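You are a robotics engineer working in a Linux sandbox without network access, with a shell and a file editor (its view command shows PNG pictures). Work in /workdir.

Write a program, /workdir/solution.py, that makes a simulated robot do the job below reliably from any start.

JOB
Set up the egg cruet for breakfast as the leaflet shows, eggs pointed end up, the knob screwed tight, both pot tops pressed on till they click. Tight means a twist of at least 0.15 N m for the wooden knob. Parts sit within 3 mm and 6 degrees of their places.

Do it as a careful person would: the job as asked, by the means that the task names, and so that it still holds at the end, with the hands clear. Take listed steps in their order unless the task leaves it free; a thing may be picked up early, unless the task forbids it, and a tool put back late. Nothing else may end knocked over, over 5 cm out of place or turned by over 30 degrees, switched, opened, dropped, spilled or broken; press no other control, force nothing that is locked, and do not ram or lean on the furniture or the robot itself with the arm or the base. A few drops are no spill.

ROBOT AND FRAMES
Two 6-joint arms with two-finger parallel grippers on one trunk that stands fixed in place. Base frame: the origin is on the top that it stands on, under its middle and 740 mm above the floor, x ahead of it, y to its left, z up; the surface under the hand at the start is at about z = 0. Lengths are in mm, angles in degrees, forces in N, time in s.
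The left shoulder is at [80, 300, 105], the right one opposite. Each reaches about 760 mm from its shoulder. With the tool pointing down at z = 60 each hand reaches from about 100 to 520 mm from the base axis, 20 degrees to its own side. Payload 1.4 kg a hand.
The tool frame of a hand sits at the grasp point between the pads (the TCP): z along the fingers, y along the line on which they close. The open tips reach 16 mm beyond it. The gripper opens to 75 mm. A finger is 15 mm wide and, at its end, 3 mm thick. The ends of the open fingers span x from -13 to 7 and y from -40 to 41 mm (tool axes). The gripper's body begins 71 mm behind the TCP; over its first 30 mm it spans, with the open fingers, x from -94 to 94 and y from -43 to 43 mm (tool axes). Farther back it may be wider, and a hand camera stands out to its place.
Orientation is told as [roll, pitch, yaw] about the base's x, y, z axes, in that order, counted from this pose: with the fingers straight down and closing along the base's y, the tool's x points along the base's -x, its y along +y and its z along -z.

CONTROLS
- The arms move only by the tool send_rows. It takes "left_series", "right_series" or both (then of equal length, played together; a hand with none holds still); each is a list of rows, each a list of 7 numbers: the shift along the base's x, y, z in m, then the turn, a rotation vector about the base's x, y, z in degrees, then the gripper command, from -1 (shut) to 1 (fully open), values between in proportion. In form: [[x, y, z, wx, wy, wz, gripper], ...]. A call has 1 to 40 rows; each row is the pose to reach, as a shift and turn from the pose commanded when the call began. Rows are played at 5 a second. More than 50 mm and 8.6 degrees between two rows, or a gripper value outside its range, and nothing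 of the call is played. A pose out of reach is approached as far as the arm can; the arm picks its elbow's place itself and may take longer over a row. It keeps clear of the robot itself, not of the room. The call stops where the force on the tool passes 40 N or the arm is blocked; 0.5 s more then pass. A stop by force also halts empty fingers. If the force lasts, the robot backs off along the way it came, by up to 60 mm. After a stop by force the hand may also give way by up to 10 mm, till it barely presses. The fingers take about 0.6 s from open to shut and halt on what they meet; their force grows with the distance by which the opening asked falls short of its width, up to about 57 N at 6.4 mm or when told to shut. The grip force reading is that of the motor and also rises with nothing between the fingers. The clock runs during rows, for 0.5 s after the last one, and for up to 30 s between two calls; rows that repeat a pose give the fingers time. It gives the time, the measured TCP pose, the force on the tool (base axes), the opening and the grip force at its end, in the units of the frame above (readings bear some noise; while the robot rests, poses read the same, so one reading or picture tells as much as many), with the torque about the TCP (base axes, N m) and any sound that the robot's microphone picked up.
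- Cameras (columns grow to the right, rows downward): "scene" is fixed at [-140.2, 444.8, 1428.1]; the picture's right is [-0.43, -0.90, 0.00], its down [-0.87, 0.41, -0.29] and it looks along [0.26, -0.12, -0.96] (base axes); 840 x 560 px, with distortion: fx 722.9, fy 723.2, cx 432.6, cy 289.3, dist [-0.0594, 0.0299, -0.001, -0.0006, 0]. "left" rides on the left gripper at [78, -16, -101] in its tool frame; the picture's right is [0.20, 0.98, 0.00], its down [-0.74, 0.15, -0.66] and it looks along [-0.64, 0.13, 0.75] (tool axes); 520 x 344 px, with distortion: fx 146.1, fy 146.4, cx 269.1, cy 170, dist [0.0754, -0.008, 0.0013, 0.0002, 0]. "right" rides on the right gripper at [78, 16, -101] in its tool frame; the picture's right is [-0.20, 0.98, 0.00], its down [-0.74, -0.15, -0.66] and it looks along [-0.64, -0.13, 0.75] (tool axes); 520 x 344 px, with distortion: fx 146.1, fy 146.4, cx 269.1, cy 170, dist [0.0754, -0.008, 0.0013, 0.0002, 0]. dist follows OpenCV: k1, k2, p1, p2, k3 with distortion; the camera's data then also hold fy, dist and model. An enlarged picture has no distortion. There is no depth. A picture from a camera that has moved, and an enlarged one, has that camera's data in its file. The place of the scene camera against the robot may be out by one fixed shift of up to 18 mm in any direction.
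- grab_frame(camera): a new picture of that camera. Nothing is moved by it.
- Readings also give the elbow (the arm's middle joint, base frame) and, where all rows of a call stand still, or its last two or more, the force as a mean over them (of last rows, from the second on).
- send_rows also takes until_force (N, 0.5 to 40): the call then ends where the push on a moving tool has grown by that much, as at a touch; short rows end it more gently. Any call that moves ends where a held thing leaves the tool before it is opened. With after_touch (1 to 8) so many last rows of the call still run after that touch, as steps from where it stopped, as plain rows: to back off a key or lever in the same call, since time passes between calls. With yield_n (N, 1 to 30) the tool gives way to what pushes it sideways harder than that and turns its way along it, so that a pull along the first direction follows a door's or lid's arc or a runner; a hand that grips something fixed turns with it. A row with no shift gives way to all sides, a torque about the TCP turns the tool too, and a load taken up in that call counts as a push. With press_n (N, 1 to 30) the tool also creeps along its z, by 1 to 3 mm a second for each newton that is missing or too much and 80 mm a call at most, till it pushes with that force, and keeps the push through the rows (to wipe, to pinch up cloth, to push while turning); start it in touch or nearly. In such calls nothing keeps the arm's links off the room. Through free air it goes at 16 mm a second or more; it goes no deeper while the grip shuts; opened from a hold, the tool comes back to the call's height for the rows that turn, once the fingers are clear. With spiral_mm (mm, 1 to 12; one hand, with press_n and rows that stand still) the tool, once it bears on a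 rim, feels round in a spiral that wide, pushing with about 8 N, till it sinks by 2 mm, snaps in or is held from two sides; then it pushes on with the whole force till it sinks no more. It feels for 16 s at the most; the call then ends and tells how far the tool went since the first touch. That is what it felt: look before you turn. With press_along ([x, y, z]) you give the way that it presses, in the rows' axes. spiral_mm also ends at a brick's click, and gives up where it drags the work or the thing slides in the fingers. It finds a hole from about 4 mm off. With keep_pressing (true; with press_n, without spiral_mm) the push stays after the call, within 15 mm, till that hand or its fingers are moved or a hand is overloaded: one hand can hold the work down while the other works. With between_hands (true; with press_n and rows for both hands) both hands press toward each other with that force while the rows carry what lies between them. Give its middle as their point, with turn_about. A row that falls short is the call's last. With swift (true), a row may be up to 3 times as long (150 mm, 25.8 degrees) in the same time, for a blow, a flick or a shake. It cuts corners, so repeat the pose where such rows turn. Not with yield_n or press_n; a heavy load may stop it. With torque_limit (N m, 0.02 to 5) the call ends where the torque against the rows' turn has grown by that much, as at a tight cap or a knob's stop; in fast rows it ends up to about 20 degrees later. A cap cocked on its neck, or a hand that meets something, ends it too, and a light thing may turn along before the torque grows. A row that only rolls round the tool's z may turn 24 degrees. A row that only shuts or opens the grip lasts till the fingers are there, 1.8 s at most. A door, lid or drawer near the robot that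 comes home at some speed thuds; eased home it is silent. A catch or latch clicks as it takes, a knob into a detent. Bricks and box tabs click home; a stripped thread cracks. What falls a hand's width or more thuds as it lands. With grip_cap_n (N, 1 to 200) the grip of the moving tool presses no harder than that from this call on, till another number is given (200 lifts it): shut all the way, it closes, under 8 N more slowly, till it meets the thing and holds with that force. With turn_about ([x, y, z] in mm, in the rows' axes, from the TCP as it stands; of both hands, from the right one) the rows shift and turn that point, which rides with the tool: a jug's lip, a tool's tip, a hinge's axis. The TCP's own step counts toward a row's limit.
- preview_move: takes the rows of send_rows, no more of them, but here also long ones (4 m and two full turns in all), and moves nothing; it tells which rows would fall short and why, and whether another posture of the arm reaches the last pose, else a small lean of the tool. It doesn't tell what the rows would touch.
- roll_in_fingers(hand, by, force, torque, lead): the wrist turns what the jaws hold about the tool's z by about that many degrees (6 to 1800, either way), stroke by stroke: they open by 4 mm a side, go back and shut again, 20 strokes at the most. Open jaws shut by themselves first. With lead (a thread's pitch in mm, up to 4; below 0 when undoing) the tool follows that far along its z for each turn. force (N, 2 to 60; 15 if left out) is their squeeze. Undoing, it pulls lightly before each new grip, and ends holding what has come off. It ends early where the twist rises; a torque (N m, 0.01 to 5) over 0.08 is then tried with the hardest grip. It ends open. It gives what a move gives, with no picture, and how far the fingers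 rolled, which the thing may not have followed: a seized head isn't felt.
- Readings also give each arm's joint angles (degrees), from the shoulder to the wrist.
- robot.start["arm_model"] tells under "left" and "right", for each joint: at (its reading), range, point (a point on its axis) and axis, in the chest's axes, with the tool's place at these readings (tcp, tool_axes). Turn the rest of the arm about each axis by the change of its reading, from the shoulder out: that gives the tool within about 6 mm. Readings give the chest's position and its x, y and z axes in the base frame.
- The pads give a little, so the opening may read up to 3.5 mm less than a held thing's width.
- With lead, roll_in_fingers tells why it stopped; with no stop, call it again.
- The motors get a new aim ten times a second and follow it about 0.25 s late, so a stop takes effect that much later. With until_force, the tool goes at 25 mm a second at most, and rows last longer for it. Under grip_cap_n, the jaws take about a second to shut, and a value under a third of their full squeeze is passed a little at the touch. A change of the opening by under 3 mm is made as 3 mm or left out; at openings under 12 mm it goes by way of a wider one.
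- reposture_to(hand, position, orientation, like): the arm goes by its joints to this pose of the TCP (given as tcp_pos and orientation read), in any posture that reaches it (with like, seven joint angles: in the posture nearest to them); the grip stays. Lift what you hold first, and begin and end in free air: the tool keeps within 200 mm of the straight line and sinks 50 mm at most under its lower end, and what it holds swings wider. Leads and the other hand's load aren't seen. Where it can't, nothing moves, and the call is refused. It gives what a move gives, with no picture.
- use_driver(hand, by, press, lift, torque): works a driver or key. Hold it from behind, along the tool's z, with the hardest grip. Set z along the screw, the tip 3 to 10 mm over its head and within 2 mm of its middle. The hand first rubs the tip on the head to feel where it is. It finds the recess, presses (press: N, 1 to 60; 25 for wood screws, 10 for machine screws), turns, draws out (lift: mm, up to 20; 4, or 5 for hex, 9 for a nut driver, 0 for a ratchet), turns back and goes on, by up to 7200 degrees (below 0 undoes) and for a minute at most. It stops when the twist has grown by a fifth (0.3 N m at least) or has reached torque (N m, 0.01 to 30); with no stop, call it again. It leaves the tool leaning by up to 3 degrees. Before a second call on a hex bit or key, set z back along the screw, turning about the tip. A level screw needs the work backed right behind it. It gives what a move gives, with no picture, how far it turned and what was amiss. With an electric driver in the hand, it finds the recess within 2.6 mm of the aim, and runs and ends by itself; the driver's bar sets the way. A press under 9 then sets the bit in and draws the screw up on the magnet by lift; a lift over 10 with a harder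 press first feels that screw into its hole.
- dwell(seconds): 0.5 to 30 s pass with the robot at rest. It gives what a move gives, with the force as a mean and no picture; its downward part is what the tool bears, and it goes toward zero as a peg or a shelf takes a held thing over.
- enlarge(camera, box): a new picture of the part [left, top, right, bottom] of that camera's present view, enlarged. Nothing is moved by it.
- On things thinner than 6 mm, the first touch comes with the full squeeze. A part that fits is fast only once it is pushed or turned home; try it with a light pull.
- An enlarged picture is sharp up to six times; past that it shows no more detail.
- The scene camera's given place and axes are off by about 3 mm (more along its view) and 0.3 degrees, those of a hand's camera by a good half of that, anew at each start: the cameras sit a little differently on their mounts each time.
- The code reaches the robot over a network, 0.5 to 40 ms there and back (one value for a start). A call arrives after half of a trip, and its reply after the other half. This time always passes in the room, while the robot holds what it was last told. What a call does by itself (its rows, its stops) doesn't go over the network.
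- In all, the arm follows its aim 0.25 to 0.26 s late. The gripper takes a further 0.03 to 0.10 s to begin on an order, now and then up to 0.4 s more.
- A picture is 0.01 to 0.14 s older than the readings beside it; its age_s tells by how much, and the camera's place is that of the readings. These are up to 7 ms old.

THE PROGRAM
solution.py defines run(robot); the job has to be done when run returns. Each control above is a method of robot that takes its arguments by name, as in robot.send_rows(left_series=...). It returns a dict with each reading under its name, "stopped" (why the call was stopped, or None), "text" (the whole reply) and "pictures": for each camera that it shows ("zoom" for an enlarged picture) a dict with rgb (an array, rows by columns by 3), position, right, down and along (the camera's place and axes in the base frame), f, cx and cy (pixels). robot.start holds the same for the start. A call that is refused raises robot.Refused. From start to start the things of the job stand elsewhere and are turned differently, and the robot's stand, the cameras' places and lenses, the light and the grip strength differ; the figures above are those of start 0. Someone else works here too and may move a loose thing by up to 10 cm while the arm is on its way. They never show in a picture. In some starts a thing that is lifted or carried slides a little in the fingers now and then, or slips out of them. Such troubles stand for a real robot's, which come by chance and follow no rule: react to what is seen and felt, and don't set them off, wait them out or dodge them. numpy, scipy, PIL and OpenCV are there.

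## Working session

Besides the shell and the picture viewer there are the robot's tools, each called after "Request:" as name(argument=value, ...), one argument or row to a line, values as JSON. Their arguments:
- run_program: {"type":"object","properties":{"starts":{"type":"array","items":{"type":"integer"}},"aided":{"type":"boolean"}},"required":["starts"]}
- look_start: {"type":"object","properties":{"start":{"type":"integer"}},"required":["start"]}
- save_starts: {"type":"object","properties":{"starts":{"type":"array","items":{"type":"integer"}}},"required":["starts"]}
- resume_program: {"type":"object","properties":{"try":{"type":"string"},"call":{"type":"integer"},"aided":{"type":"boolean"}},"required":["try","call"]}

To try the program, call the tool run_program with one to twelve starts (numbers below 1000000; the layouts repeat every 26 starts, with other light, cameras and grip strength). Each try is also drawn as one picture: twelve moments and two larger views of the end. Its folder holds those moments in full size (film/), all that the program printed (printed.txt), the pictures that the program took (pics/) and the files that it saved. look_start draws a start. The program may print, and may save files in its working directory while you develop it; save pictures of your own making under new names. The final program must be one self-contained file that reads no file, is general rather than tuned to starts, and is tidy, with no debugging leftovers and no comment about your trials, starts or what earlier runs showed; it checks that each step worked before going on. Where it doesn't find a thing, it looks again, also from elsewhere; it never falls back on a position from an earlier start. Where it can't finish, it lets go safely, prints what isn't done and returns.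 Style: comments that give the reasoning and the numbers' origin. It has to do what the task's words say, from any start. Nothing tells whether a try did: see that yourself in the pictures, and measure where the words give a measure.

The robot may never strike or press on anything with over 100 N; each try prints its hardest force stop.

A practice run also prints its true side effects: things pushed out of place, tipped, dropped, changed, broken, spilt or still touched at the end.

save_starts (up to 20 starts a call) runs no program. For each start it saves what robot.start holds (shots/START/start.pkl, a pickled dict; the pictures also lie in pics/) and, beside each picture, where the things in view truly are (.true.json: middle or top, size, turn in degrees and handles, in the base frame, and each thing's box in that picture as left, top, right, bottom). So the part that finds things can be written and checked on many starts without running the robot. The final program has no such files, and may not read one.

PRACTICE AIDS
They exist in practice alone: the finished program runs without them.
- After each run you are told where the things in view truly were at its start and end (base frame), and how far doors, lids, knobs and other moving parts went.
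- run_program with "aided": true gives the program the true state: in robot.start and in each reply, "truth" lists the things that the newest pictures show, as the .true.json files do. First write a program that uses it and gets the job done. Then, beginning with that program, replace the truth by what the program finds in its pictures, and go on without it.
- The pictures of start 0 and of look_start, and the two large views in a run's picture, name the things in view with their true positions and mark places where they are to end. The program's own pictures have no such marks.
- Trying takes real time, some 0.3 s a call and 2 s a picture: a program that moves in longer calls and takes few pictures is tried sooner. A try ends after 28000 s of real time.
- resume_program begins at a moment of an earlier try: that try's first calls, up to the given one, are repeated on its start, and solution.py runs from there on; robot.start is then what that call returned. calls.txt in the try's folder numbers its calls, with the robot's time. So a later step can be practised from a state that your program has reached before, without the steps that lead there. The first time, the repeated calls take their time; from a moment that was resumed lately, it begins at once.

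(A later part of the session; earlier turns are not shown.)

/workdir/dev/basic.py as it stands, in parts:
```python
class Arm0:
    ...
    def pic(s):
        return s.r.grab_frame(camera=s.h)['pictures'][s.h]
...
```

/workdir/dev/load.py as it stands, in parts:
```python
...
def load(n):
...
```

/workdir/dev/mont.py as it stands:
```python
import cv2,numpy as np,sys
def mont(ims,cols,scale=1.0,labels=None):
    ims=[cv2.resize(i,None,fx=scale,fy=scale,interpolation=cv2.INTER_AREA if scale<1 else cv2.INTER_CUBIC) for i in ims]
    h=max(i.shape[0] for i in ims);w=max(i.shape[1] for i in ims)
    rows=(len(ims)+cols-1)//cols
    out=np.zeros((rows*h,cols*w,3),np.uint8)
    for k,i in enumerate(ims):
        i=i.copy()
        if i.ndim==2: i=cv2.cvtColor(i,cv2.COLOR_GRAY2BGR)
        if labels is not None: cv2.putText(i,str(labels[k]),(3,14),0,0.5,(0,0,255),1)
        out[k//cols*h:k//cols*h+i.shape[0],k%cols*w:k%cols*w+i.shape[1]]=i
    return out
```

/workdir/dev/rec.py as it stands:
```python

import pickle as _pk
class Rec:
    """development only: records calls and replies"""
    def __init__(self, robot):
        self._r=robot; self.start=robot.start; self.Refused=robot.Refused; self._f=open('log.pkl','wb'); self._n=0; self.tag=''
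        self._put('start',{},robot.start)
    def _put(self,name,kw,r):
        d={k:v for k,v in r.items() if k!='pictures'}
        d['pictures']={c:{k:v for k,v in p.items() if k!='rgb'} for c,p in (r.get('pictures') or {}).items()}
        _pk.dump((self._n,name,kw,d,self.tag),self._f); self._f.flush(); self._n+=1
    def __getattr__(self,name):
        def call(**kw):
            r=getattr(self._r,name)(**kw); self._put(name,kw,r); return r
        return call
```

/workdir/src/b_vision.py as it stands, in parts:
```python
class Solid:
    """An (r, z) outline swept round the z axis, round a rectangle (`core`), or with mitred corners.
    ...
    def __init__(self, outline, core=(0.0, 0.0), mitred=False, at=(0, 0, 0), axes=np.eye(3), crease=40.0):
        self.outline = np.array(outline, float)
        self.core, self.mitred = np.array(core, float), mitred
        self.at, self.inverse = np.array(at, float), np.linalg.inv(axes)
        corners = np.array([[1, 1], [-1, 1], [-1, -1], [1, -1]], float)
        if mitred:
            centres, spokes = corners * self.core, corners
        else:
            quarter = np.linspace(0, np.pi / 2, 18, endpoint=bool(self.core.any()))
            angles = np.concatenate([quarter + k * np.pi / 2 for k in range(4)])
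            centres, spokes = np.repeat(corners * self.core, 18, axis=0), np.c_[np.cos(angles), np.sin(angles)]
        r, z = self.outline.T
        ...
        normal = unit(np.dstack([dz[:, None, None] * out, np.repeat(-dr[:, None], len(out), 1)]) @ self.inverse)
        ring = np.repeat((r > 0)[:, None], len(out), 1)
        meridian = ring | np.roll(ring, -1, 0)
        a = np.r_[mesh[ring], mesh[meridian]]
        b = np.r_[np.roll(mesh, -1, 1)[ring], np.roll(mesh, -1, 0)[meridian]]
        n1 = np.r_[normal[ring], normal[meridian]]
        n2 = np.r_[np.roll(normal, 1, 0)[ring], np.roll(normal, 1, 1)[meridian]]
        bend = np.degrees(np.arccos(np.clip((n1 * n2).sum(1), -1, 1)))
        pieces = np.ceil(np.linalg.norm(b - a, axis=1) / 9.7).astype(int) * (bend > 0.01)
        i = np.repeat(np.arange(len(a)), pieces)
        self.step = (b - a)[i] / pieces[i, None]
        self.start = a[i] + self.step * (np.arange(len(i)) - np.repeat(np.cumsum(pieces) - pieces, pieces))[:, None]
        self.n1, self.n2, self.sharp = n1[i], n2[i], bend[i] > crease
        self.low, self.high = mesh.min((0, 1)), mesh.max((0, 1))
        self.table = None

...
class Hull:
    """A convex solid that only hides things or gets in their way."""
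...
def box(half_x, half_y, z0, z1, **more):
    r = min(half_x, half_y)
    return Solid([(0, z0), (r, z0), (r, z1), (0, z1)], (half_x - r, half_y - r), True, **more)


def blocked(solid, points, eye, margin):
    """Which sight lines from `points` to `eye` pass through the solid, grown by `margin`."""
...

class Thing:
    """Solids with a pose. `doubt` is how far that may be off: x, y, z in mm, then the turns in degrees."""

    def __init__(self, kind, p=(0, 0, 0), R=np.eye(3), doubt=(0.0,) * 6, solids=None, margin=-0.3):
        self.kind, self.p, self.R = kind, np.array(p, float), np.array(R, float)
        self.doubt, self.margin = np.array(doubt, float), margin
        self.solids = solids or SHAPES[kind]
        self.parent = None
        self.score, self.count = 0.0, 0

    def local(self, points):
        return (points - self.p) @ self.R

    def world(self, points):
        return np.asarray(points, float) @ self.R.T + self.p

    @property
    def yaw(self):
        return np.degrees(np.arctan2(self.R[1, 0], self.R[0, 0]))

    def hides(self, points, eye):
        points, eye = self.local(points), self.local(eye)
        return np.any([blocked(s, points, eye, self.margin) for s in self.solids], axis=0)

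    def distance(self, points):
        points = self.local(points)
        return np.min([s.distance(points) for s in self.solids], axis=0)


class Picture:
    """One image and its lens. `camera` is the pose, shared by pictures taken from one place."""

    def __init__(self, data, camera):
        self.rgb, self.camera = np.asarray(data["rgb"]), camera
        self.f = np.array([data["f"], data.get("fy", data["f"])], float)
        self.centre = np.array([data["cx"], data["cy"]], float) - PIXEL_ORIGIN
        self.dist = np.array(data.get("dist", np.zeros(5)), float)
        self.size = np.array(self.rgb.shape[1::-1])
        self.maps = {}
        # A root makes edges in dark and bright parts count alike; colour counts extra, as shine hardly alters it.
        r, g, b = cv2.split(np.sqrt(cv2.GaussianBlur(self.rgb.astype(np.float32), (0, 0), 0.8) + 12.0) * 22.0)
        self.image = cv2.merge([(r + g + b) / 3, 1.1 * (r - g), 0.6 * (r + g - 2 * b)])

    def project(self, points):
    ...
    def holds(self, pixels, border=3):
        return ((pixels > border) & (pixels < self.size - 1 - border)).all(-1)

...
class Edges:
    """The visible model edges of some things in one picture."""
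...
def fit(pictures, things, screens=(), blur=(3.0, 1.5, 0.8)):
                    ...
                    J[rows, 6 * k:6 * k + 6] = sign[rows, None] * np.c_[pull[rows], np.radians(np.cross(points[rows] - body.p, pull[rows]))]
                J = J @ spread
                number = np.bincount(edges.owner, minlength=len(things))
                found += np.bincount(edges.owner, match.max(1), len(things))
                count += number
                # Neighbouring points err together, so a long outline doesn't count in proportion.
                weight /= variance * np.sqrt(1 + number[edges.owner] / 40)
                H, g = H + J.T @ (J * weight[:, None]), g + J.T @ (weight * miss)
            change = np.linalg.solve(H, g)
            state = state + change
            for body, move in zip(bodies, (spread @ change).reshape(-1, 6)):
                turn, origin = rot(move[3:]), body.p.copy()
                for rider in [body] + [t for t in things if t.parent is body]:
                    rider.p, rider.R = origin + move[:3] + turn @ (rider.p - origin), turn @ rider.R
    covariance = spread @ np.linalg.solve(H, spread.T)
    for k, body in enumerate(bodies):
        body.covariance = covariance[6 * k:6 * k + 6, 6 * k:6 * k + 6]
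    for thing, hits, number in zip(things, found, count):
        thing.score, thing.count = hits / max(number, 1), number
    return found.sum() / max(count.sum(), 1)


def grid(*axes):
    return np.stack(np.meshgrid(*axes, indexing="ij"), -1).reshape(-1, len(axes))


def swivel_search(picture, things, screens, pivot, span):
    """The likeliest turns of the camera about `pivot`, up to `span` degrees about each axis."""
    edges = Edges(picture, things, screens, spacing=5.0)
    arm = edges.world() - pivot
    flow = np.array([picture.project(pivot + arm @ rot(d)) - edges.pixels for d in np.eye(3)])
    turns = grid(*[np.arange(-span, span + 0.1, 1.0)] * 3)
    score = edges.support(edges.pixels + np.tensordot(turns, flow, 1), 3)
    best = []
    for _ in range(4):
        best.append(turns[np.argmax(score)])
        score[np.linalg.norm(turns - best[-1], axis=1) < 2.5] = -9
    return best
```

View /workdir/dev/v/a.png

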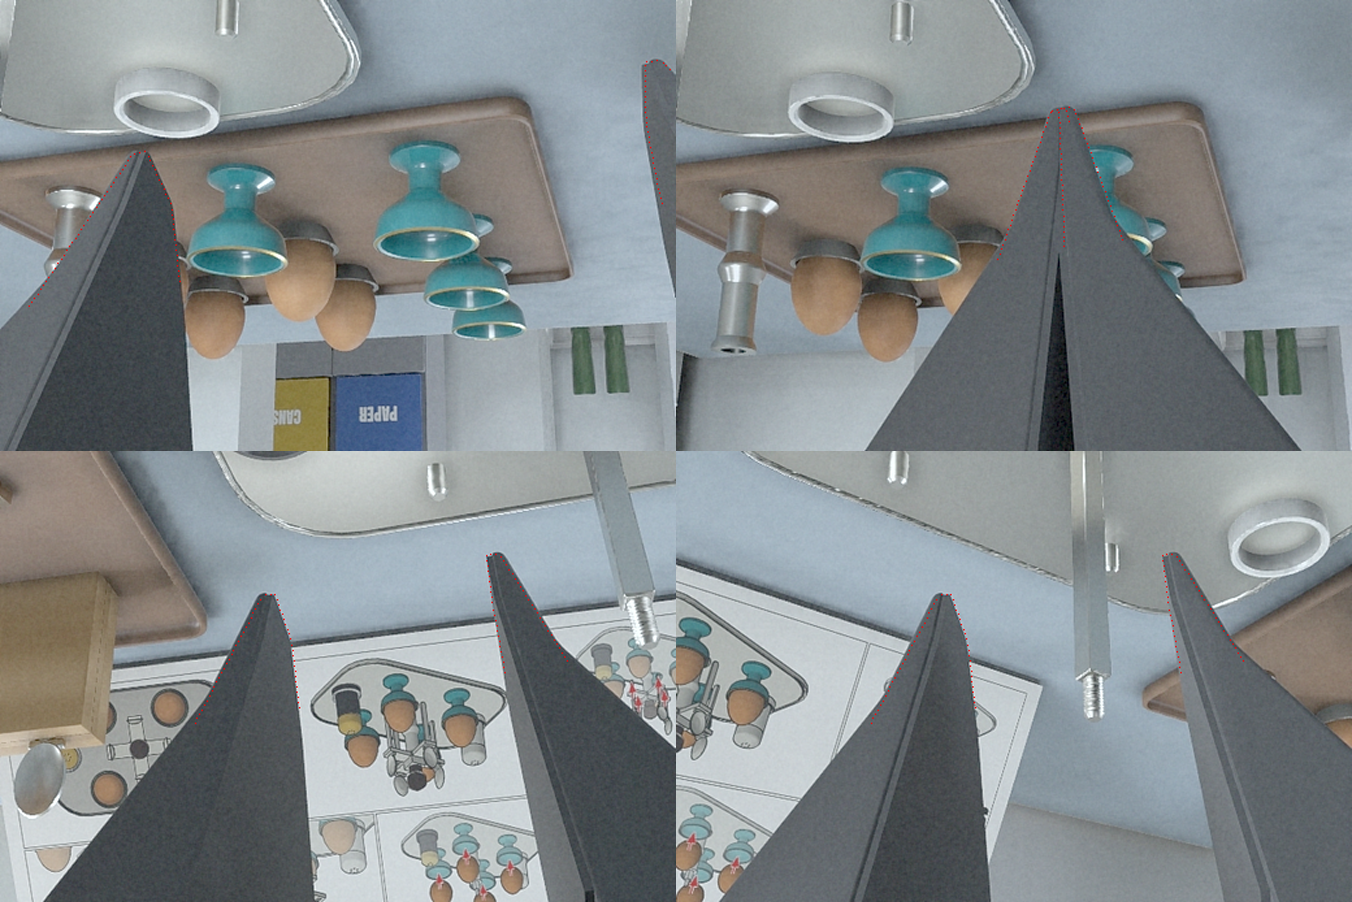

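```bash
cd /workdir; rm src/*; cat > src/a_kin.py <<'E'
import itertools

import cv2
import numpy as np
from numpy.linalg import inv, norm
from scipy import linalg, ndimage
from scipy.spatial import ConvexHull
from scipy.spatial.transform import Rotation

# ---------------------------------------------------------------- poses and kinematics

X, Y, Z = np.eye(3)
SIDE = {"left": 1.0, "right": -1.0}


class Trouble(Exception):
    """A step did not go as planned."""


def rot(vector):
    """Rotation matrices of rotation vectors in degrees."""
    vector = np.radians(np.asarray(vector, float))
    return Rotation.from_rotvec(vector.reshape(-1, 3)).as_matrix().reshape(vector.shape + (3,))


def rotvec(matrix):
    vector = Rotation.from_matrix(matrix[..., :3, :3].reshape(-1, 3, 3)).as_rotvec()
    return np.degrees(vector).reshape(matrix.shape[:-2] + (3,))


def unit(v):
    v = np.asarray(v, float)
    return v / np.maximum(norm(v, axis=-1, keepdims=True), 1e-12)


def wrap(angle, period=360.0):
    return (angle + period / 2) % period - period / 2


def grid(*axes):
    return np.stack(np.meshgrid(*axes, indexing="ij"), -1).reshape(-1, len(axes)).astype(float)


def frame(p=(0, 0, 0), R=np.eye(3)):
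    """4 x 4 poses; like most helpers here it takes one or a whole stack."""
    p = np.asarray(p, float)
    pose = np.zeros(np.broadcast_shapes(p.shape[:-1], R.shape[:-2]) + (4, 4))
    pose[..., :3, :3], pose[..., :3, 3], pose[..., 3, 3] = R, p, 1.0
    return pose


def turn(axis, angle):
    return frame(R=rot(np.multiply.outer(angle, axis)))


def shift(axis, length):
    return frame(np.multiply.outer(length, axis))


def carry(pose, points):
    return np.asarray(points, float) @ pose[..., :3, :3].swapaxes(-1, -2) + pose[..., None, :3, 3]


def change(start, end):
    """Shift and rotation vector from one pose to another, in base axes."""
    return np.concatenate([end[..., :3, 3] - start[..., :3, 3], rotvec(end @ inv(start))], -1)


def moved(pose, by):
    return frame(pose[..., :3, 3] + by[..., :3], rot(by[..., 3:]) @ pose[..., :3, :3])


def yaw_of(pose):
    return np.degrees(np.arctan2(-pose[..., 0, 1], pose[..., 1, 1]))


def tilt_of(pose):
    return np.degrees(np.arccos(np.clip(pose[..., 2, 2], -1, 1)))


FINGERS_DOWN = turn(Y, 180.0)


def aim(heading, lean):
    """Jaws closing level; the fingers point down and by `lean` toward the heading."""
    return turn(Z, heading) @ turn(Y, -np.asarray(lean)) @ FINGERS_DOWN


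# From robot.start["arm_model"]: the way from joint to joint with upper arm upright, forearm level and
# fingers down; each joint's axis, its angle in that posture, and its range.
LINKS = np.array([(0, 0, 105), (20, 0, 0), (0, 0, 264), (245, 0, 60), (0, 0, -74), (0, 0, 0), (-44, 0, -166.25)])
AXES = np.array([Z, Y, Y, Y, X, Z])
SQUARE = np.array([0, 0, 90, 90, 0, 0])
LOW, HIGH = np.array([-148, -88, 2, -88, -88, -118]), np.array([148, 118, 175, 88, 88, 118])
UPPER, FORE, DROP = norm(LINKS[2:5], axis=1)
FORE_BEND = np.degrees(np.arctan2(LINKS[3, 2], LINKS[3, 0]))


def chain(q):
    """Poses of the six joints and then of the tool, from the arm's foot."""
    poses = [np.eye(4)]
    for k in range(6):
        poses.append(poses[-1] @ frame(LINKS[k]) @ turn(AXES[k], q[..., k] - SQUARE[k]))
    return poses[1:] + [poses[-1] @ frame(LINKS[6]) @ FINGERS_DOWN]


def joints_for(tool):
    """The inverse of `chain`, elbow up; a pose out of reach gives a stretched elbow."""
    wrist = tool @ inv(frame(LINKS[6]) @ FINGERS_DOWN)
    x, y, z = np.moveaxis(wrist[..., :3, 3] - LINKS[0], -1, 0)
    swing = np.arctan2(y, x)
    M = turn(Z, -np.degrees(swing)) @ wrist
    pitch, roll = np.arctan2(M[..., 0, 2], M[..., 2, 2]), np.arctan2(M[..., 1, 0], M[..., 1, 1])
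    tilt = np.arcsin(np.clip(-M[..., 1, 2], -1, 1))
    r, z = np.hypot(x, y) - LINKS[1, 0] + DROP * np.sin(pitch), z + DROP * np.cos(pitch)
    bend = np.arccos(np.clip((r * r + z * z - UPPER ** 2 - FORE ** 2) / (2 * UPPER * FORE), -1, 1))
    shoulder = np.arctan2(r, z) - np.arctan2(FORE * np.sin(bend), UPPER + FORE * np.cos(bend))
    elbow = bend + np.radians(FORE_BEND)
    return np.degrees(np.stack([swing, shoulder, elbow, np.pi + pitch - shoulder - elbow, tilt, roll], -1))


def slack(q):
    """Degrees left to the nearest joint stop, or to the nearly stretched elbow."""
    return np.minimum(np.minimum(q - LOW, HIGH - q).min(-1), (q[..., 2] - FORE_BEND - 10.0) / 3)


E
python3 - <<'E'
s=open('/workdir/dev/old/b_vision.py').read().lstrip('\n')
s=s.replace('np.linalg.norm','norm').replace('np.linalg.inv','inv')
a,b=s.split('class Picture:');b='class Picture:'+b
a=a[:a.index('class Thing:')]
a='# ---------------------------------------------------------------- shapes\n\n'+a+'''class Thing:
    """Solids with a pose. `doubt` is how far that may be off: x, y, z in mm, then the turns in degrees."""

    def __init__(self, kind, pose=np.eye(4), doubt=(0.0,) * 6, solids=None, margin=-0.3, name=None):
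        self.kind, self.name, self.pose = kind, name or kind, pose
        self.doubt, self.margin = np.array(doubt, float), margin
        self.solids = solids or SHAPES.get(kind)
        self.parent = None
        self.score, self.count = 0.0, 0

    @property
    def p(self):
        return self.pose[:3, 3]

    @property
    def R(self):
        return self.pose[:3, :3]

    def local(self, points):
        return (points - self.p) @ self.R

    def world(self, points):
        return np.asarray(points, float) @ self.R.T + self.p

    def hides(self, points, eye):
        points, eye = self.local(points), self.local(eye)
        return np.any([blocked(s, points, eye, self.margin) for s in self.solids], axis=0)

    def distance(self, points):
        points = self.local(points)
        return np.min([s.distance(points) for s in self.solids], axis=0)

    def skin(self, spacing):
        return np.concatenate([skin(s, spacing) for s in self.solids])


@functools.lru_cache(maxsize=200)
def skin(solid, spacing):
    """Points on a solid's surface, about `spacing` apart."""
    fine = min(spacing, max(1.5, (solid.high - solid.low).min() / 12))
    points = grid(*[np.linspace(a, b, int((b - a) / fine) + 2) for a, b in zip(solid.low, solid.high)])
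    depth = -solid.distance(points)
    points = points[(depth > -0.5) & (depth < fine)]
    return points[np.unique(np.round(points / spacing), axis=0, return_index=True)[1]] if spacing > fine else points


def egg_outline():
    s = np.sin(np.radians(np.linspace(-90, 90, 37)))
    r = 21.0 * np.sqrt(1 - s * s) * (1 - np.where(s > 0, 0.08, 0.05) * s * s)
    return np.c_[r, 23.85 + np.where(s > 0, 31.15, 23.85) * s]


# All sizes were measured in enlarged pictures of the parts. Each part's frame is under its middle, z up.
PLATE, RING_X, PEG_XY, ROD_TOP, SLOT_X, COLLAR, TRAY_FLOOR = 14.0, 98.0, 48.0, 125.0, 36.0, 72.0, 4.0
SHAPES = {
    "base": [Solid([(0, 8), (45.5, 8), (45.5, 14.3), (44, 15.3), (42.5, 14.3), (42.5, PLATE), (0, PLATE)], (79, 34), crease=80),
             box(3.75, 3.75, PLATE, 111.4),
             Solid([(0, 111.4), (2.85, 111.4), (2.85, ROD_TOP - 1), (1.85, ROD_TOP), (0, ROD_TOP)], crease=80)]
    + [Solid([(16.5, PLATE), (19.7, PLATE), (19.7, 23.2), (16.5, 23.2)], at=(x, 0, 0)) for x in (RING_X, -RING_X)]
    + [Solid([(0, PLATE), (3.5, PLATE), (3.5, 25.8), (2.3, 27), (0, 27)], at=p) for p in PEG_XY * grid((1, -1), (1, -1), 0)],
    "tray": [Solid([(0, 0), (10.6, 0), (12.4, 9.2), (10.9, 10.4), (9.4, 9.2), (8.4, 5.5), (6.4, TRAY_FLOOR), (0, TRAY_FLOOR)],
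                   (137.7, 117.7), crease=89)],
    "column": [Solid([(5.8, 0), (15, 0), (15, 3), (8.8, 8.3), (8.8, 37.7), (12.1, 40.5), (8.8, 48), (8.8, 75.9), (11, 82), (5.8, 82)],
                     crease=20)],
    "cup": [Solid([(0, 0), (16.8, 0), (16.8, 3.1), (7.65, 9), (7.65, 19.5), (16.1, 26.7), (22.2, 33), (23.9, 41), (24.25, 45),
                   (21.3, 45), (19, 34), (11, 27), (0, 27)], crease=70)],
    "egg": [Solid(egg_outline())],
    "nest": [Solid([(13.7, 0), (16.2, 0), (22.5, 11.7), (19.4, 11.7)])],
    "pot": [Solid([(0, 0), (15, 0), (16, 1), (16, 45), (15, 46), (12, 46), (12, 52.8), (10.8, 54), (0, 54)], crease=60)],
    "top": [Solid([(0, 0), (16, 0), (16, 12.7), (14.5, 15.85), (9, 19.4), (0, 20)], crease=70)],
    "knob": [Solid([(0, 0), (8.9, 0), (8.9, 13.7), (12.85, 16.1), (12.85, 26.8), (12.5, 27.8), (3.4, 35.2), (0, 35.2)], crease=85)],
    "gallery": [box(42.5, 9, 0, 6), box(9, 42.5, 0, 6), Solid([(4.1, 0), (10.55, 0), (10.55, 17), (4.1, 17)], mitred=True)]
    + [Solid([(2.67, 5.95), (2.68, 5.95), (2.67, 6)], (0, 2.33), True, SLOT_X * R[:, 0], R, 179)
       for R in rot(np.outer(range(0, 360, 90), Z))],
    "block": [box(10.9, 94.8, 0, 75.8)],
    "spoon": [Solid([(0, 0), (10.6, 0), (10.6, 1.2), (8, 3.8), (4, 5.5), (0, 6)], at=(-2.75, 0, 89.7),
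                    axes=np.array([[0, 0, 1], [1, 0, 0], [0, 1.49, 0]]), crease=70),
              box(1.8, 7.4, COLLAR, COLLAR + 3), box(1.5, 4, 0, COLLAR)],
    "leaflet": [box(1.5, 210.4, 0, 302.5)],
}

# A finger's sections along the tool's z: z, then x from and to, then y from and to, counted out from the pad.
FINGER = np.array([(16, -5, 4, 0, 3), (-8, -19, 8, 0, 6.5), (-24, -36, 9.5, 0.8, 11), (-40, -55, 11, 1.5, 18), (-62, -95, 12, 3, 27)])
PALM = [Hull(grid((-95, 14), (-44, 44), (-62, -100))), Hull(grid((-78, -10), (-34, 34), (-100, -200)))]
LENS = Hull(grid((68, 98), (-32, 32), (-90, -125)))


def hand_solids(width):
    return PALM + [Hull([(x, side * (width / 2 + y), row[0]) for row in pair for x in row[1:3] for y in row[3:]])
                   for side in (1, -1) for pair in zip(FINGER, FINGER[1:])]


@functools.lru_cache(maxsize=None)
def hand_points(width):
    """Points on the hand, close together near the tips, for finding what it would touch."""
    points = []
    for z in (16, 11, 5, -2, -10, -18, -27, -36, -45, -54, -62):
        x0, x1, y0, y1 = (np.interp(-z, -FINGER[:, 0], column) for column in FINGER.T[1:])
        sides = np.outer((1, -1), (width / 2 + y0, width / 2 + y1)).ravel()
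        points.append(grid(np.linspace(x0, x1, int((x1 - x0) / 12) + 2), sides, z))
    return np.concatenate(points + [skin(PALM[0], 20.0), skin(PALM[1], 30.0), skin(LENS, 18.0), LENS.points, PALM[0].points])


class Relief:
    """The height of everything on the table. The hand always comes from above, so that is all it must know."""

    CELL, CORNER, SIZE = 2.0, np.array([-500.0, -1000.0]), (700, 1000)

    def __init__(self, things):
        self.maps = {0: np.zeros(self.SIZE, np.float32)}
        for thing in things:
            points = thing.world(thing.skin(1.5))
            np.maximum.at(self.maps[0], self.cells(points), points[:, 2].astype(np.float32))

    def cells(self, points):
        cell = np.clip(((points[..., :2] - self.CORNER) / self.CELL + 0.5).astype(int), 0, np.array(self.SIZE) - 1)
        return cell[..., 0], cell[..., 1]

    def gap(self, points, margin):
        """How high each point is over the highest thing within `margin` of it."""
        if margin not in self.maps:
            disc = cv2.getStructuringElement(cv2.MORPH_ELLIPSE, (2 * int(margin / self.CELL) + 1,) * 2)
            self.maps[margin] = cv2.dilate(self.maps[0], disc)
        return points[..., 2] - self.maps[margin][self.cells(points)]


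'''
open('/workdir/src/b_shapes.py','w').write(a)
b=b.replace('- PIXEL_ORIGIN','- 0.5').replace('''            change = np.linalg.solve(H, g)
            state = state + change
            for body, move in zip(bodies, (spread @ change).reshape(-1, 6)):
                turn, origin = rot(move[3:]), body.p.copy()
                for rider in [body] + [t for t in things if t.parent is body]:
                    rider.p, rider.R = origin + move[:3] + turn @ (rider.p - origin), turn @ rider.R
''','''            step = np.linalg.solve(H, g)
            state = state + step
            for body, by in zip(bodies, (spread @ step).reshape(-1, 6)):
                if by.any():
                    move = moved(body.pose, by) @ inv(body.pose)
                    for rider in [body] + [t for t in things if t.parent is body]:
                        rider.pose = move @ rider.pose
''')
i=b.index('def grid(');j=b.index('def swivel_search');b=b[:i]+b[j:]
b='# ---------------------------------------------------------------- fitting shapes to pictures\n\n'+'''def camera_pose(data):
    return frame(data["position"], rot(rotvec(np.c_[data["right"], data["down"], data["along"]])))


'''+b+'\n\n'
open('/workdir/src/c_vision.py','w').write(b)
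E
sed -i 's/^import itertools/import functools\nimport itertools/' src/a_kin.py
cat > dev/lib.py <<'E'
import sys,glob,json,time;sys.path.insert(0,'/workdir/dev')
for _f in sorted(glob.glob('/workdir/src/*.py')): exec(compile(open(_f).read(),_f,'exec'))
from load import *
def overlay(pic,things,screens=(),scale=1,sp=3,gamma=1,im=None,col=(0,0,255)):
    if im is None: im=cv2.resize(((pic.rgb[:,:,::-1]/255)**gamma*255).astype(np.uint8),None,fx=scale,fy=scale,interpolation=cv2.INTER_CUBIC)
    for u in Edges(pic,things,screens,sp).pixels:
        x,y=np.round((u+.5)*scale-.5).astype(int);im[y,x]=col
        if scale>1.5: im[y:y+2,x:x+2]=col
    return im
def out(ims,cols,scale=1,labels=None): cv2.imwrite('/workdir/dev/v/a.png',mont(ims,cols,scale,labels))
E
python3 - <<'E'
exec(open('/workdir/dev/lib.py').read())
q=np.array([[20,10,100,40,-20,30.],[-50,-20,120,30,40,-100]]);print(joints_for(chain(q)[-1]),slack(q),len(hand_points(60)))
t=time.time();T=[Thing(k) for k in SHAPES];print([len(x.skin(1.5)) for x in T],time.time()-t)
t=time.time();r=Relief(T);r.gap(hand_points(60),20);print(time.time()-t,np.__version__)
L,P=load(9)
for k in (219,224): print(P[k]['position'])
import scipy;print(scipy.__version__,sys.version)
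E
```

```text
[[  20.   10.  100.   40.  -20.   30.]
 [ -50.  -20.  120.   30.   40. -100.]] [25.41 18.  ] 436
[61128, 144020, 5668, 6132, 4252, 1936, 4580, 2264, 1896, 10160, 35072, 2566, 228984] 0.07606315612792969
0.032544851303100586 2.3.5
[256.8 180.3 188.9]
[103.2 162.5 189.6]
1.16.1 3.13.15 (main, Aug  5 2026, 12:25:43) [GCC 15.3.0]
```

```bash
cd /workdir; cat > src/d_arm.py <<'E'
# ---------------------------------------------------------------- the arms

def own_room(q):
    """How far the hand is from where the robot refuses to bring it nearer its own shoulder (fitted to preview_move)."""
    poses = chain(q)
    shoulder, elbow = poses[1][..., :3, 3], poses[2][..., :3, 3]
    lens, tips, palm = np.moveaxis(carry(poses[-1], [(78, 0, -101), (-30, 0, 19), (-34, 0, -57)]), -2, 0)
    along = np.clip(((lens - shoulder) * (elbow - shoulder)).sum(-1, keepdims=True) / UPPER ** 2, 0, 1)
    gaps = (lens - shoulder - along * (elbow - shoulder), lens - shoulder, tips - shoulder, palm - 87 * Z)
    return np.min([norm(gap, axis=-1) - least for gap, least in zip(gaps, (62, 72, 95, 131))], axis=0)


def rows_along(corners, speed=1.0):
    """Joint angles row by row along straight legs; `speed` 1 is 30 mm or 6.5 degrees a row, eased at both ends."""
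    fine = np.concatenate([np.linspace(a, b, 12) for a, b in zip(corners, corners[1:])])
    tools = chain(fine)[-1]
    steps = change(tools[:-1], tools[1:])
    way = np.r_[0, np.cumsum(np.max([norm(steps[:, :3], axis=1) / 30, norm(steps[:, 3:], axis=1) / 6.5,
                                     np.abs(np.diff(fine, axis=0)).max(1) / 9], axis=0) + 1e-9)] / speed
    strides = np.r_[0.3, 0.65, np.ones(max(int(way[-1] - 0.8), 0)), 0.6, 0.25]
    marks = np.cumsum(strides) / strides.sum() * way[-1]
    return np.stack([np.interp(marks, way, angles) for angles in fine.T], 1)


class Arm:
    """One arm, and how its true pose differs from its readings, as learnt from what its camera sees."""

    # How far off these may be at first: the foot's place and turn, the six joint zeros, the hand on the wrist.
    DOUBT = np.array([12, 12, 8, 0.6, 0.6, 0.6, 1.2, 1.2, 1.5, 2.5, 2.5, 3.0, 0.8, 0.8, 0.8, 0.2, 0.2, 0.2])
    # What no model foretells (degrees a joint): play in the gears, most in the first, and give under load.
    PLAY = np.array([0.2, 0.12, 0.15, 0.2, 0.2, 0.2])

    def __init__(self, robot, hand):
        self.robot, self.hand = robot, hand
        self.foot = frame((60.0, 300.0 * SIDE[hand], 0.0))
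        self.note(robot.start)
        self.mount = inv(self.foot @ chain(self.q)[-1]) @ camera_pose(robot.start["pictures"][hand])
        self.errors, self.covariance, self.sightings = np.zeros(18), np.diag(self.DOUBT ** 2), []
        self.rest = np.eye(4)
        self.jaws, self.held, self.in_hand = 75.0, None, None

    def note(self, reply):
        def value(name):
            return np.array(reply[f"{self.hand}_{name}"], float)

        read = frame(value("tcp_pos"), Rotation.from_euler("xyz", value("orientation"), degrees=True).as_matrix())
        self.q = joints_for(inv(self.foot) @ read @ FINGERS_DOWN)
        self.width, self.force, self.torque = float(value("width")), value("force"), value("wrist_torque")
        self.reply = reply

    def model(self, q, errors):
        return moved(self.foot, errors[..., :6]) @ chain(q + errors[..., 6:12])[-1] @ moved(np.eye(4), errors[..., 12:])

    def tool_at(self, q):
        return self.rest @ self.model(q, self.errors)

    @property
    def tool(self):
        return self.tool_at(self.q)

    def joints(self, tool):
        """The readings at which the tool is truly at this pose."""
        foot, wrist = self.rest @ moved(self.foot, self.errors[:6]), moved(np.eye(4), self.errors[12:])
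        return joints_for(inv(foot) @ tool @ inv(wrist)) - self.errors[6:12]

    def slack(self, q):
        return np.minimum(slack(q), slack(q + self.errors[6:12]))

    def slopes(self, q):
        """The camera's poses at these readings, and how each of the errors moves them."""
        errors = self.errors + np.r_[np.zeros((1, 18)), 0.01 * np.eye(18)]
        cameras = self.model(q[:, None], errors) @ self.mount
        return cameras[:, 0], 100 * change(cameras[:, :1], cameras[:, 1:]).swapaxes(1, 2)

    def noise(self, slopes):
        play = slopes[..., 6:12] * self.PLAY
        return play @ play.swapaxes(-1, -2) + np.diag([0.4] * 3 + [0.08] * 3) ** 2

    def camera(self):
        slopes = self.slopes(self.q[None])[1][0]
        return Thing("camera", self.tool @ self.mount, np.linalg.cholesky(slopes @ self.covariance @ slopes.T + self.noise(slopes)))

    def learn(self, camera):
        """Fits the errors to all sightings, one for each posture; what is left of the newest holds till the arm travels on."""
        self.sightings = [s for s in self.sightings if np.abs(s[0] - self.q).max() > 8] + [(self.q, camera.pose, camera.covariance)]
        q, seen, covariance = (np.array(column) for column in zip(*self.sightings))
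        for step in range(4):
            cameras, slopes = self.slopes(q)
            whiten = inv(np.linalg.cholesky(4 * covariance + self.noise(slopes)))
            J, miss = whiten @ slopes, whiten @ change(cameras, seen)[..., None]
            trust = 1 / np.sqrt(1 + (step > 1) * (miss ** 2).sum(1, keepdims=True) / 15)
            J, miss = (J * trust).reshape(-1, 18), (miss * trust).ravel()
            self.covariance = inv(J.T @ J + np.diag(self.DOUBT ** -2.0))
            self.errors = self.errors + self.covariance @ (J.T @ miss - self.errors / self.DOUBT ** 2)
        self.rest = camera.pose @ inv(self.model(self.q, self.errors) @ self.mount)

    def body(self, q):
        """Rough hulls of upper arm, forearm and hand at these readings."""
        poses = [self.foot @ pose for pose in chain(q)]
        ball = 52 * unit(grid(*[(-1, 0, 1)] * 3))
        limbs = [Hull(np.r_[ball + a[:3, 3], ball + b[:3, 3]]) for a, b in zip(poses[1:4], poses[2:5])]
        return Thing("arm", solids=limbs + [Hull(carry(poses[-1], hand_points(75)))], margin=10.0)

    def play(self, path, **options):
        """Sends joint angles as rows, counted from the readings, so that the sag under the command is kept.

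        Returns False if the call was stopped. 20 rows a call stay under half a turn, as a rotation vector must.
        """
        tools = chain(np.vstack([self.q, path]))[-1]
        for k in range(0, len(tools) - 1, 20):
            steps = change(tools[k], tools[k + 1:k + 21])
            rows = np.c_[steps[:, :3] / 1000, steps[:, 3:], np.full(len(steps), self.jaws / 37.5 - 1)]
            self.note(self.robot.send_rows(**{f"{self.hand}_series": rows.round(6).tolist()}, **options))
            if self.reply["stopped"]:
                return False
        return True

    def set_jaws(self, opening, **options):
        self.jaws = float(np.clip(opening, 0, 75))
        self.play([self.q] * 3, **options)

    def line(self, target, stride=12.0, **options):
        """A straight move, `stride` mm a row, slowing at its end."""
        start = self.tool
        way = change(start, target)
        strides = np.r_[np.ones(int(max(norm(way[:3]) / stride, norm(way[3:]) / 5)) + 1), 0.5, 0.25]
        return self.play(self.joints(moved(start, np.outer(np.cumsum(strides) / strides.sum(), way))), **options)

    def settle(self, target, within=0.7, tries=3):
        """Comes down on the pose from 7 mm above and from one side, till the readings agree with it.

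        Friction holds each joint up to 2 mm short, either way. Ending every fine move alike makes that, and the
        play in the gears, repeat, and the way on down then begins without a joint turning back.
        """
        for _ in range(tries):
            path = self.joints(shift(Z, [7, 7, 6, 4.5, 3, 1.5, 0.5, 0]) @ target)
            path[:3, 0] += (0.7, 0.35, 0.1)
            self.play(np.r_[rows_along([self.q, path[0]], 0.5), path[1:]])
            if norm(change(self.tool, target)[:2]) < within:
                break


E
cat > src/e_scene.py <<'E'
# ---------------------------------------------------------------- the scene camera

def box_around(picture, points, least):
    """The part of a picture that holds the points: of the picture's shape, and at least `least` pixels wide."""
    pixels = np.clip(picture.project(points), 0, picture.size)
    size = picture.size * min(1.0, max(least / picture.size[0], *(np.ptp(pixels, axis=0) / picture.size)))
    corner = np.clip((pixels.min(0) + pixels.max(0) - size) / 2, 0, picture.size - size)
    return np.r_[corner, corner + size].astype(int).tolist()


E
cat > dev/e6.py <<'E'

def run(robot):
    robot=Rec(robot)
    arms=[Arm(robot,h) for h in SIDE]
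    cam=Thing('camera',camera_pose(robot.start['pictures']['scene']));sc=Picture(robot.start['pictures']['scene'],cam)
    cells=grid(range(0,500,25),range(-650,700,25),20)
    def posture(a,swing,r,z,head=0,lean=25): return joints_for(turn(Z,swing*SIDE[a.hand])@frame((r,0,z))@aim(head,lean))
    for a in arms:
        p=chain(a.q)[-1][:3,3];sw=a.q[0]*SIDE[a.hand]
        C=[posture(a,s,r,220) for s in (70,85,100,115,130,144) for r in (250,330)]
        hid=[(a.body(q).hides(cells,cam.p)*(1+2*(cells[:,0]>180))).sum() for q in C];a.park=C[int(np.argmin(hid))]
        a.play(rows_along([a.q,posture(a,sw,norm(p[:2]),200),a.park]))
    robot.tag='tiles';robot.grab_frame(camera='scene')
    for x,y in grid((90,410),(-560,-270,20,310,600)):
        if sc.holds(sc.project(grid((x-150,x,x+150),(y-140,y,y+140),0))).any():
            robot.enlarge(camera='scene',box=box_around(sc,grid((x-165,x+165),(y-150,y+150),0),140))
    for a in arms:
        robot.tag='cal'
        for k,P in enumerate([(-10,260,215,0,20),(-45,280,205,50,35),(10,330,205,-50,35)]):
            a.play(rows_along([a.q,posture(a,*P)]));robot.grab_frame(camera=a.hand)
            if k==0:
                robot.tag='fing'
                for w in (75,45,15):
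                    a.set_jaws(w);pic=Picture(robot.start['pictures'][a.hand],Thing('camera',a.mount))
                    robot.enlarge(camera=a.hand,box=box_around(pic,grid((-10,8),(-50,50),(20,-15)),90))
                robot.tag='cal'
        a.play(rows_along([a.q,a.park]))
    robot.tag='end';robot.grab_frame(camera='scene')
E
cat src/*.py dev/rec.py dev/e6.py > solution.py
```

```text
(no output)
```

Request:
run_program(
  starts=[8,6],
  aided=true,
)

```text
start 8: the program ran to its end; ended at 67 s after 45 calls; force stops 0; side effects: none; picture: runs/010_start8/film.png
truly, at the start (base frame, mm): cruet base middle [343.0, 218.0, 63.0], turned -88.0 degrees; column middle [430.0, 422.0, 45.0], turned -90.0 degrees; teal egg cup middle [21.0, 531.0, 23.0], turned -19.0 degrees; boiled egg middle [335.0, 592.0, 32.0], turned -90.0 degrees; teal egg cup middle [103.0, 457.0, 23.0], turned -173.0 degrees; boiled egg middle [335.0, 507.0, 32.0], turned -90.0 degrees; teal egg cup middle [240.0, 422.0, 27.0], turned -90.0 degrees; boiled egg middle [430.0, 592.0, 32.0], turned -90.0 degrees; teal egg cup middle [335.0, 422.0, 27.0], turned -90.0 degrees; boiled egg middle [430.0, 507.0, 32.0], turned -90.0 degrees; salt pot middle [350.0, -98.0, 31.0], turned -90.0 degrees; pepper pot middle [350.0, -164.0, 31.0], turned -90.0 degrees; spoon gallery middle [335.0, -5.0, 13.0], turned -78.0 degrees; egg spoon middle [440.0, 2.0, 61.0], turned -90.0 degrees; egg spoon middle [440.0, -48.0, 61.0], turned -90.0 degrees; egg spoon middle [440.0, -98.0, 61.0], turned -90.0 degrees
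truly, at the end (base frame, mm): cruet base middle [343.0, 218.0, 63.0], turned -88.0 degrees; column middle [430.0, 422.0, 45.0], turned -90.0 degrees; teal egg cup middle [21.0, 531.0, 23.0], turned -19.0 degrees; boiled egg middle [335.0, 592.0, 32.0], turned -90.0 degrees; boiled egg middle [335.0, 507.0, 32.0], turned -90.0 degrees; teal egg cup middle [240.0, 422.0, 27.0], turned -90.0 degrees; boiled egg middle [430.0, 592.0, 32.0], turned -90.0 degrees; teal egg cup middle [335.0, 422.0, 27.0], turned -90.0 degrees; boiled egg middle [430.0, 507.0, 32.0], turned -90.0 degrees; salt pot middle [350.0, -98.0, 31.0], turned -90.0 degrees; pepper pot middle [350.0, -164.0, 31.0], turned -90.0 degrees; spoon gallery middle [335.0, -5.0, 13.0], turned -78.0 degrees; egg spoon middle [440.0, 2.0, 61.0], turned -90.0 degrees; egg spoon middle [440.0, -48.0, 61.0], turned -90.0 degrees; egg spoon middle [440.0, -98.0, 61.0], turned -90.0 degrees; egg spoon middle [440.0, -148.0, 61.0], turned -90.0 degrees

start 6: the program ran to its end; ended at 66 s after 47 calls; force stops 0; side effects: none; picture: runs/010_start6/film.png
truly, at the start (base frame, mm): cruet base middle [266.0, 90.0, 63.0], turned 6.0 degrees; column middle [406.0, 271.0, 45.0], turned -90.0 degrees; boiled egg middle [312.0, 441.0, 32.0], turned -90.0 degrees; teal egg cup middle [187.0, 362.0, 27.0], turned 103.0 degrees; boiled egg middle [312.0, 356.0, 32.0], turned -90.0 degrees; teal egg cup middle [216.0, 272.0, 27.0], turned -90.0 degrees; boiled egg middle [407.0, 441.0, 32.0], turned -90.0 degrees; teal egg cup middle [311.0, 271.0, 27.0], turned -90.0 degrees; boiled egg middle [407.0, 356.0, 32.0], turned -90.0 degrees; salt pot middle [350.0, -248.0, 31.0], turned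 -90.0 degrees; pepper pot middle [350.0, -314.0, 31.0], turned -90.0 degrees; spoon gallery middle [335.0, -155.0, 13.0], turned -78.0 degrees; egg spoon middle [440.0, -148.0, 61.0], turned -90.0 degrees; egg spoon middle [440.0, -198.0, 61.0], turned -90.0 degrees; egg spoon middle [440.0, -248.0, 61.0], turned -90.0 degrees; egg spoon middle [440.0, -298.0, 61.0], turned -90.0 degrees
truly, at the end (base frame, mm): cruet base middle [266.0, 90.0, 63.0], turned 6.0 degrees; column middle [406.0, 271.0, 45.0], turned -90.0 degrees; teal egg cup middle [217.0, 442.0, 27.0], turned -90.0 degrees; boiled egg middle [312.0, 441.0, 32.0], turned -90.0 degrees; teal egg cup middle [187.0, 362.0, 27.0], turned 103.0 degrees; boiled egg middle [312.0, 356.0, 32.0], turned -90.0 degrees; teal egg cup middle [216.0, 272.0, 27.0], turned -90.0 degrees; boiled egg middle [407.0, 441.0, 32.0], turned -90.0 degrees; teal egg cup middle [311.0, 271.0, 27.0], turned -90.0 degrees; boiled egg middle [407.0, 356.0, 32.0], turned -90.0 degrees; salt pot middle [350.0, -248.0, 31.0], turned -90.0 degrees; pepper pot middle [350.0, -314.0, 31.0], turned -90.0 degrees; spoon gallery middle [335.0, -155.0, 13.0], turned -78.0 degrees; egg spoon middle [440.0, -148.0, 61.0], turned -90.0 degrees; egg spoon middle [440.0, -198.0, 61.0], turned -90.0 degrees; egg spoon middle [440.0, -248.0, 61.0], turned -90.0 degrees
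```

```bash
cd /workdir; cat >> src/e_scene.py <<'E'
def plan_view(tiles, low, high, scale):
    """Joins enlargements into what the camera would see if it looked straight down, at `scale` pixels a mm of table."""
    eye = tiles[0].camera.p
    width, height = ((high - low) * scale).astype(int)[::-1]
    corners = grid((0, width), (0, height))
    table = np.c_[high - (corners[:, ::-1] + 0.5) / scale, np.zeros(4)]
    rgb, best = np.zeros((height, width, 3), np.uint8), np.zeros((height, width), np.float32)
    for tile in tiles:
        warp = cv2.getPerspectiveTransform(tile.project(table).astype(np.float32), corners.astype(np.float32))
        inside = cv2.distanceTransform(np.pad(np.ones(tile.size[::-1] - 4, np.uint8), 2), cv2.DIST_L2, 3)
        inside = cv2.warpPerspective(inside, warp, (width, height))
        rgb[inside > best] = cv2.warpPerspective(tile.rgb, warp, (width, height))[inside > best]
        best = np.maximum(best, inside)
    cy, cx = (high - eye[:2]) * scale
    view = Picture({"rgb": rgb, "f": scale * eye[2], "cx": cx, "cy": cy}, Thing("camera", frame(eye, np.c_[-Y, -X, -Z])))
    view.covered = best > 0
    return view


E
python3 - <<'E'
exec(open('/workdir/dev/lib.py').read())
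ims=[]
for run in ('10_8','10_6'):
    L,P=load(run);cam=Thing('camera',camera_pose(P['scene']))
    T=[Picture(p,cam) for p in P.values() if p['tag']=='tiles' and 'zoom' in p['file']];print([round(t.f[0]/cam.p[2],2) for t in T])
    v=plan_view(T,np.array([-75,-710.]),np.array([575,750.]),1.1);ims.append(v.rgb[:,:,::-1])
out(ims,1,.9)
E
```

```text
[np.float64(1.87), np.float64(2.16), np.float64(2.96), np.float64(3.55), np.float64(2.78), np.float64(2.48), np.float64(3.11), np.float64(3.66)]
[np.float64(2.49), np.float64(2.94), np.float64(3.26), np.float64(3.47), np.float64(3.46), np.float64(2.84), np.float64(3.16), np.float64(3.47), np.float64(3.48), np.float64(3.47)]
```

View /workdir/dev/v/a.png

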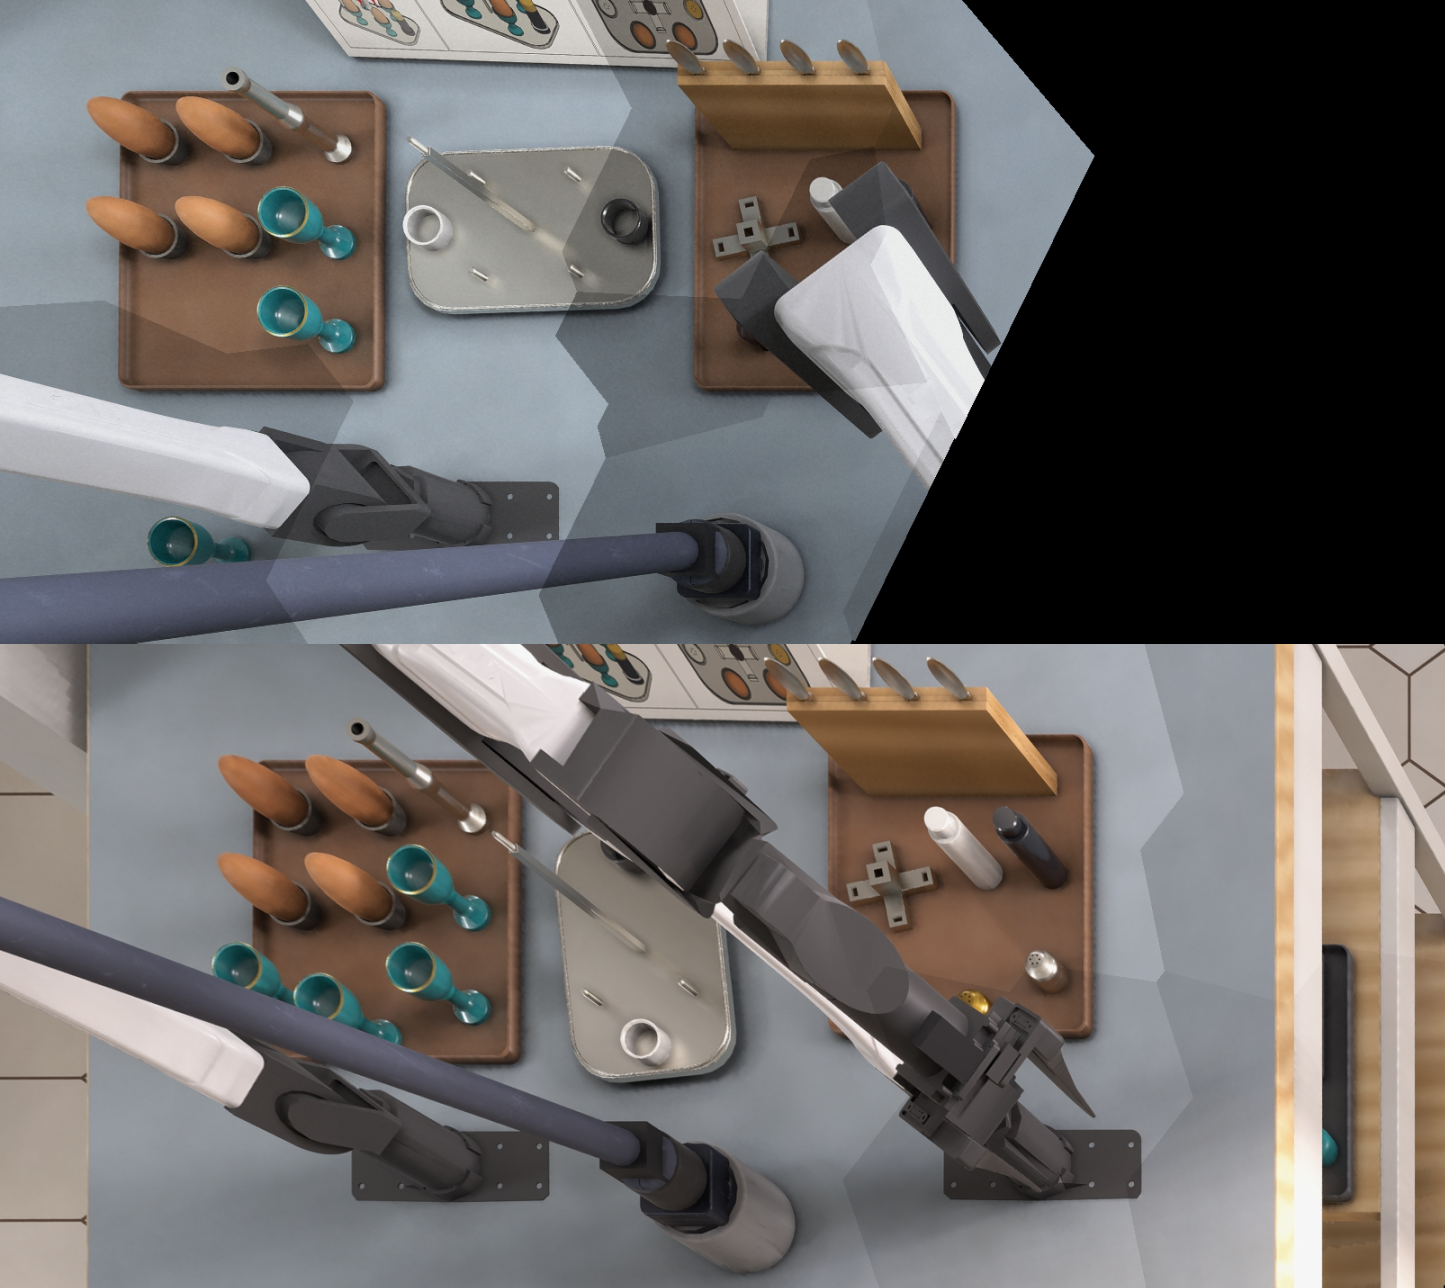

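```bash
cd /workdir; cp src/e_scene.py dev/planview.py; python3 - <<'E'
exec(open('/workdir/dev/lib.py').read())
for run,pts in (('10_8',[(19,53),(-43,750)]),('10_6',[(68,119),(291,750)])):
    L,P=load(run);e=np.array(P['scene']['position'])
    for x,y in pts:
        p=np.array([x,y,0.]);print(run,e,p+(e-p)*y/(y-e[1]))
ims=[]
mast=Thing('mast',solids=[Solid([(0,0),(52,0),(52,45),(38,45),(38,85),(0,85)]),Solid([(0,0),(19,0),(19,900),(0,900)],at=(0,0,45),axes=rot([0,-23,0]))]+[box(35,100,0,3,at=(60,y,0)) for y in (300,-300)]+[Solid([(0,0),(40,0),(40,70),(58,70),(58,150),(0,150)],at=(60,y,0)) for y in (300,-300)])
for s in (0,3,5,6,17,20):
    p=pickle.load(open(f'shots/{s}/start.pkl','rb'))['pictures']['scene'];ims.append(overlay(Picture(p,Thing('camera',camera_pose(p))),[mast],sp=1))
out(ims,3,.62)
print(np.array([pickle.load(open(f'shots/{s}/start.pkl','rb'))['pictures']['scene']['position'] for s in range(26)]).round().astype(int).tolist())
E
```

```text
10_8 [-194.3 -519.9  783.1] [-0.73  0.   72.45]
10_8 [-194.3 -519.9  783.1] [-132.36    0.    462.5 ]
10_6 [ -923.6 -1410.8  1246.6] [-9.13  0.   96.97]
10_6 [ -923.6 -1410.8  1246.6] [-130.58    0.    432.69]
[[-140, 445, 1428], [-76, 155, 1122], [-14, -163, 1023], [53, -114, 1119], [41, 105, 1070], [-300, 747, 1144], [-924, -1411, 1247], [42, -42, 1054], [-194, -520, 783], [-39, -72, 1090], [32, 142, 1093], [39, -4, 1058], [-63, 164, 1129], [-11, 161, 1148], [42, 369, 1141], [-61, -120, 1104], [-55, 94, 1031], [-204, -351, 807], [-256, -53, 1407], [19, -146, 1017], [18, 131, 1066], [79, 285, 1056], [32, 175, 1039], [-79, -90, 1055], [64, -191, 1010], [-114, 52, 1417]]
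```

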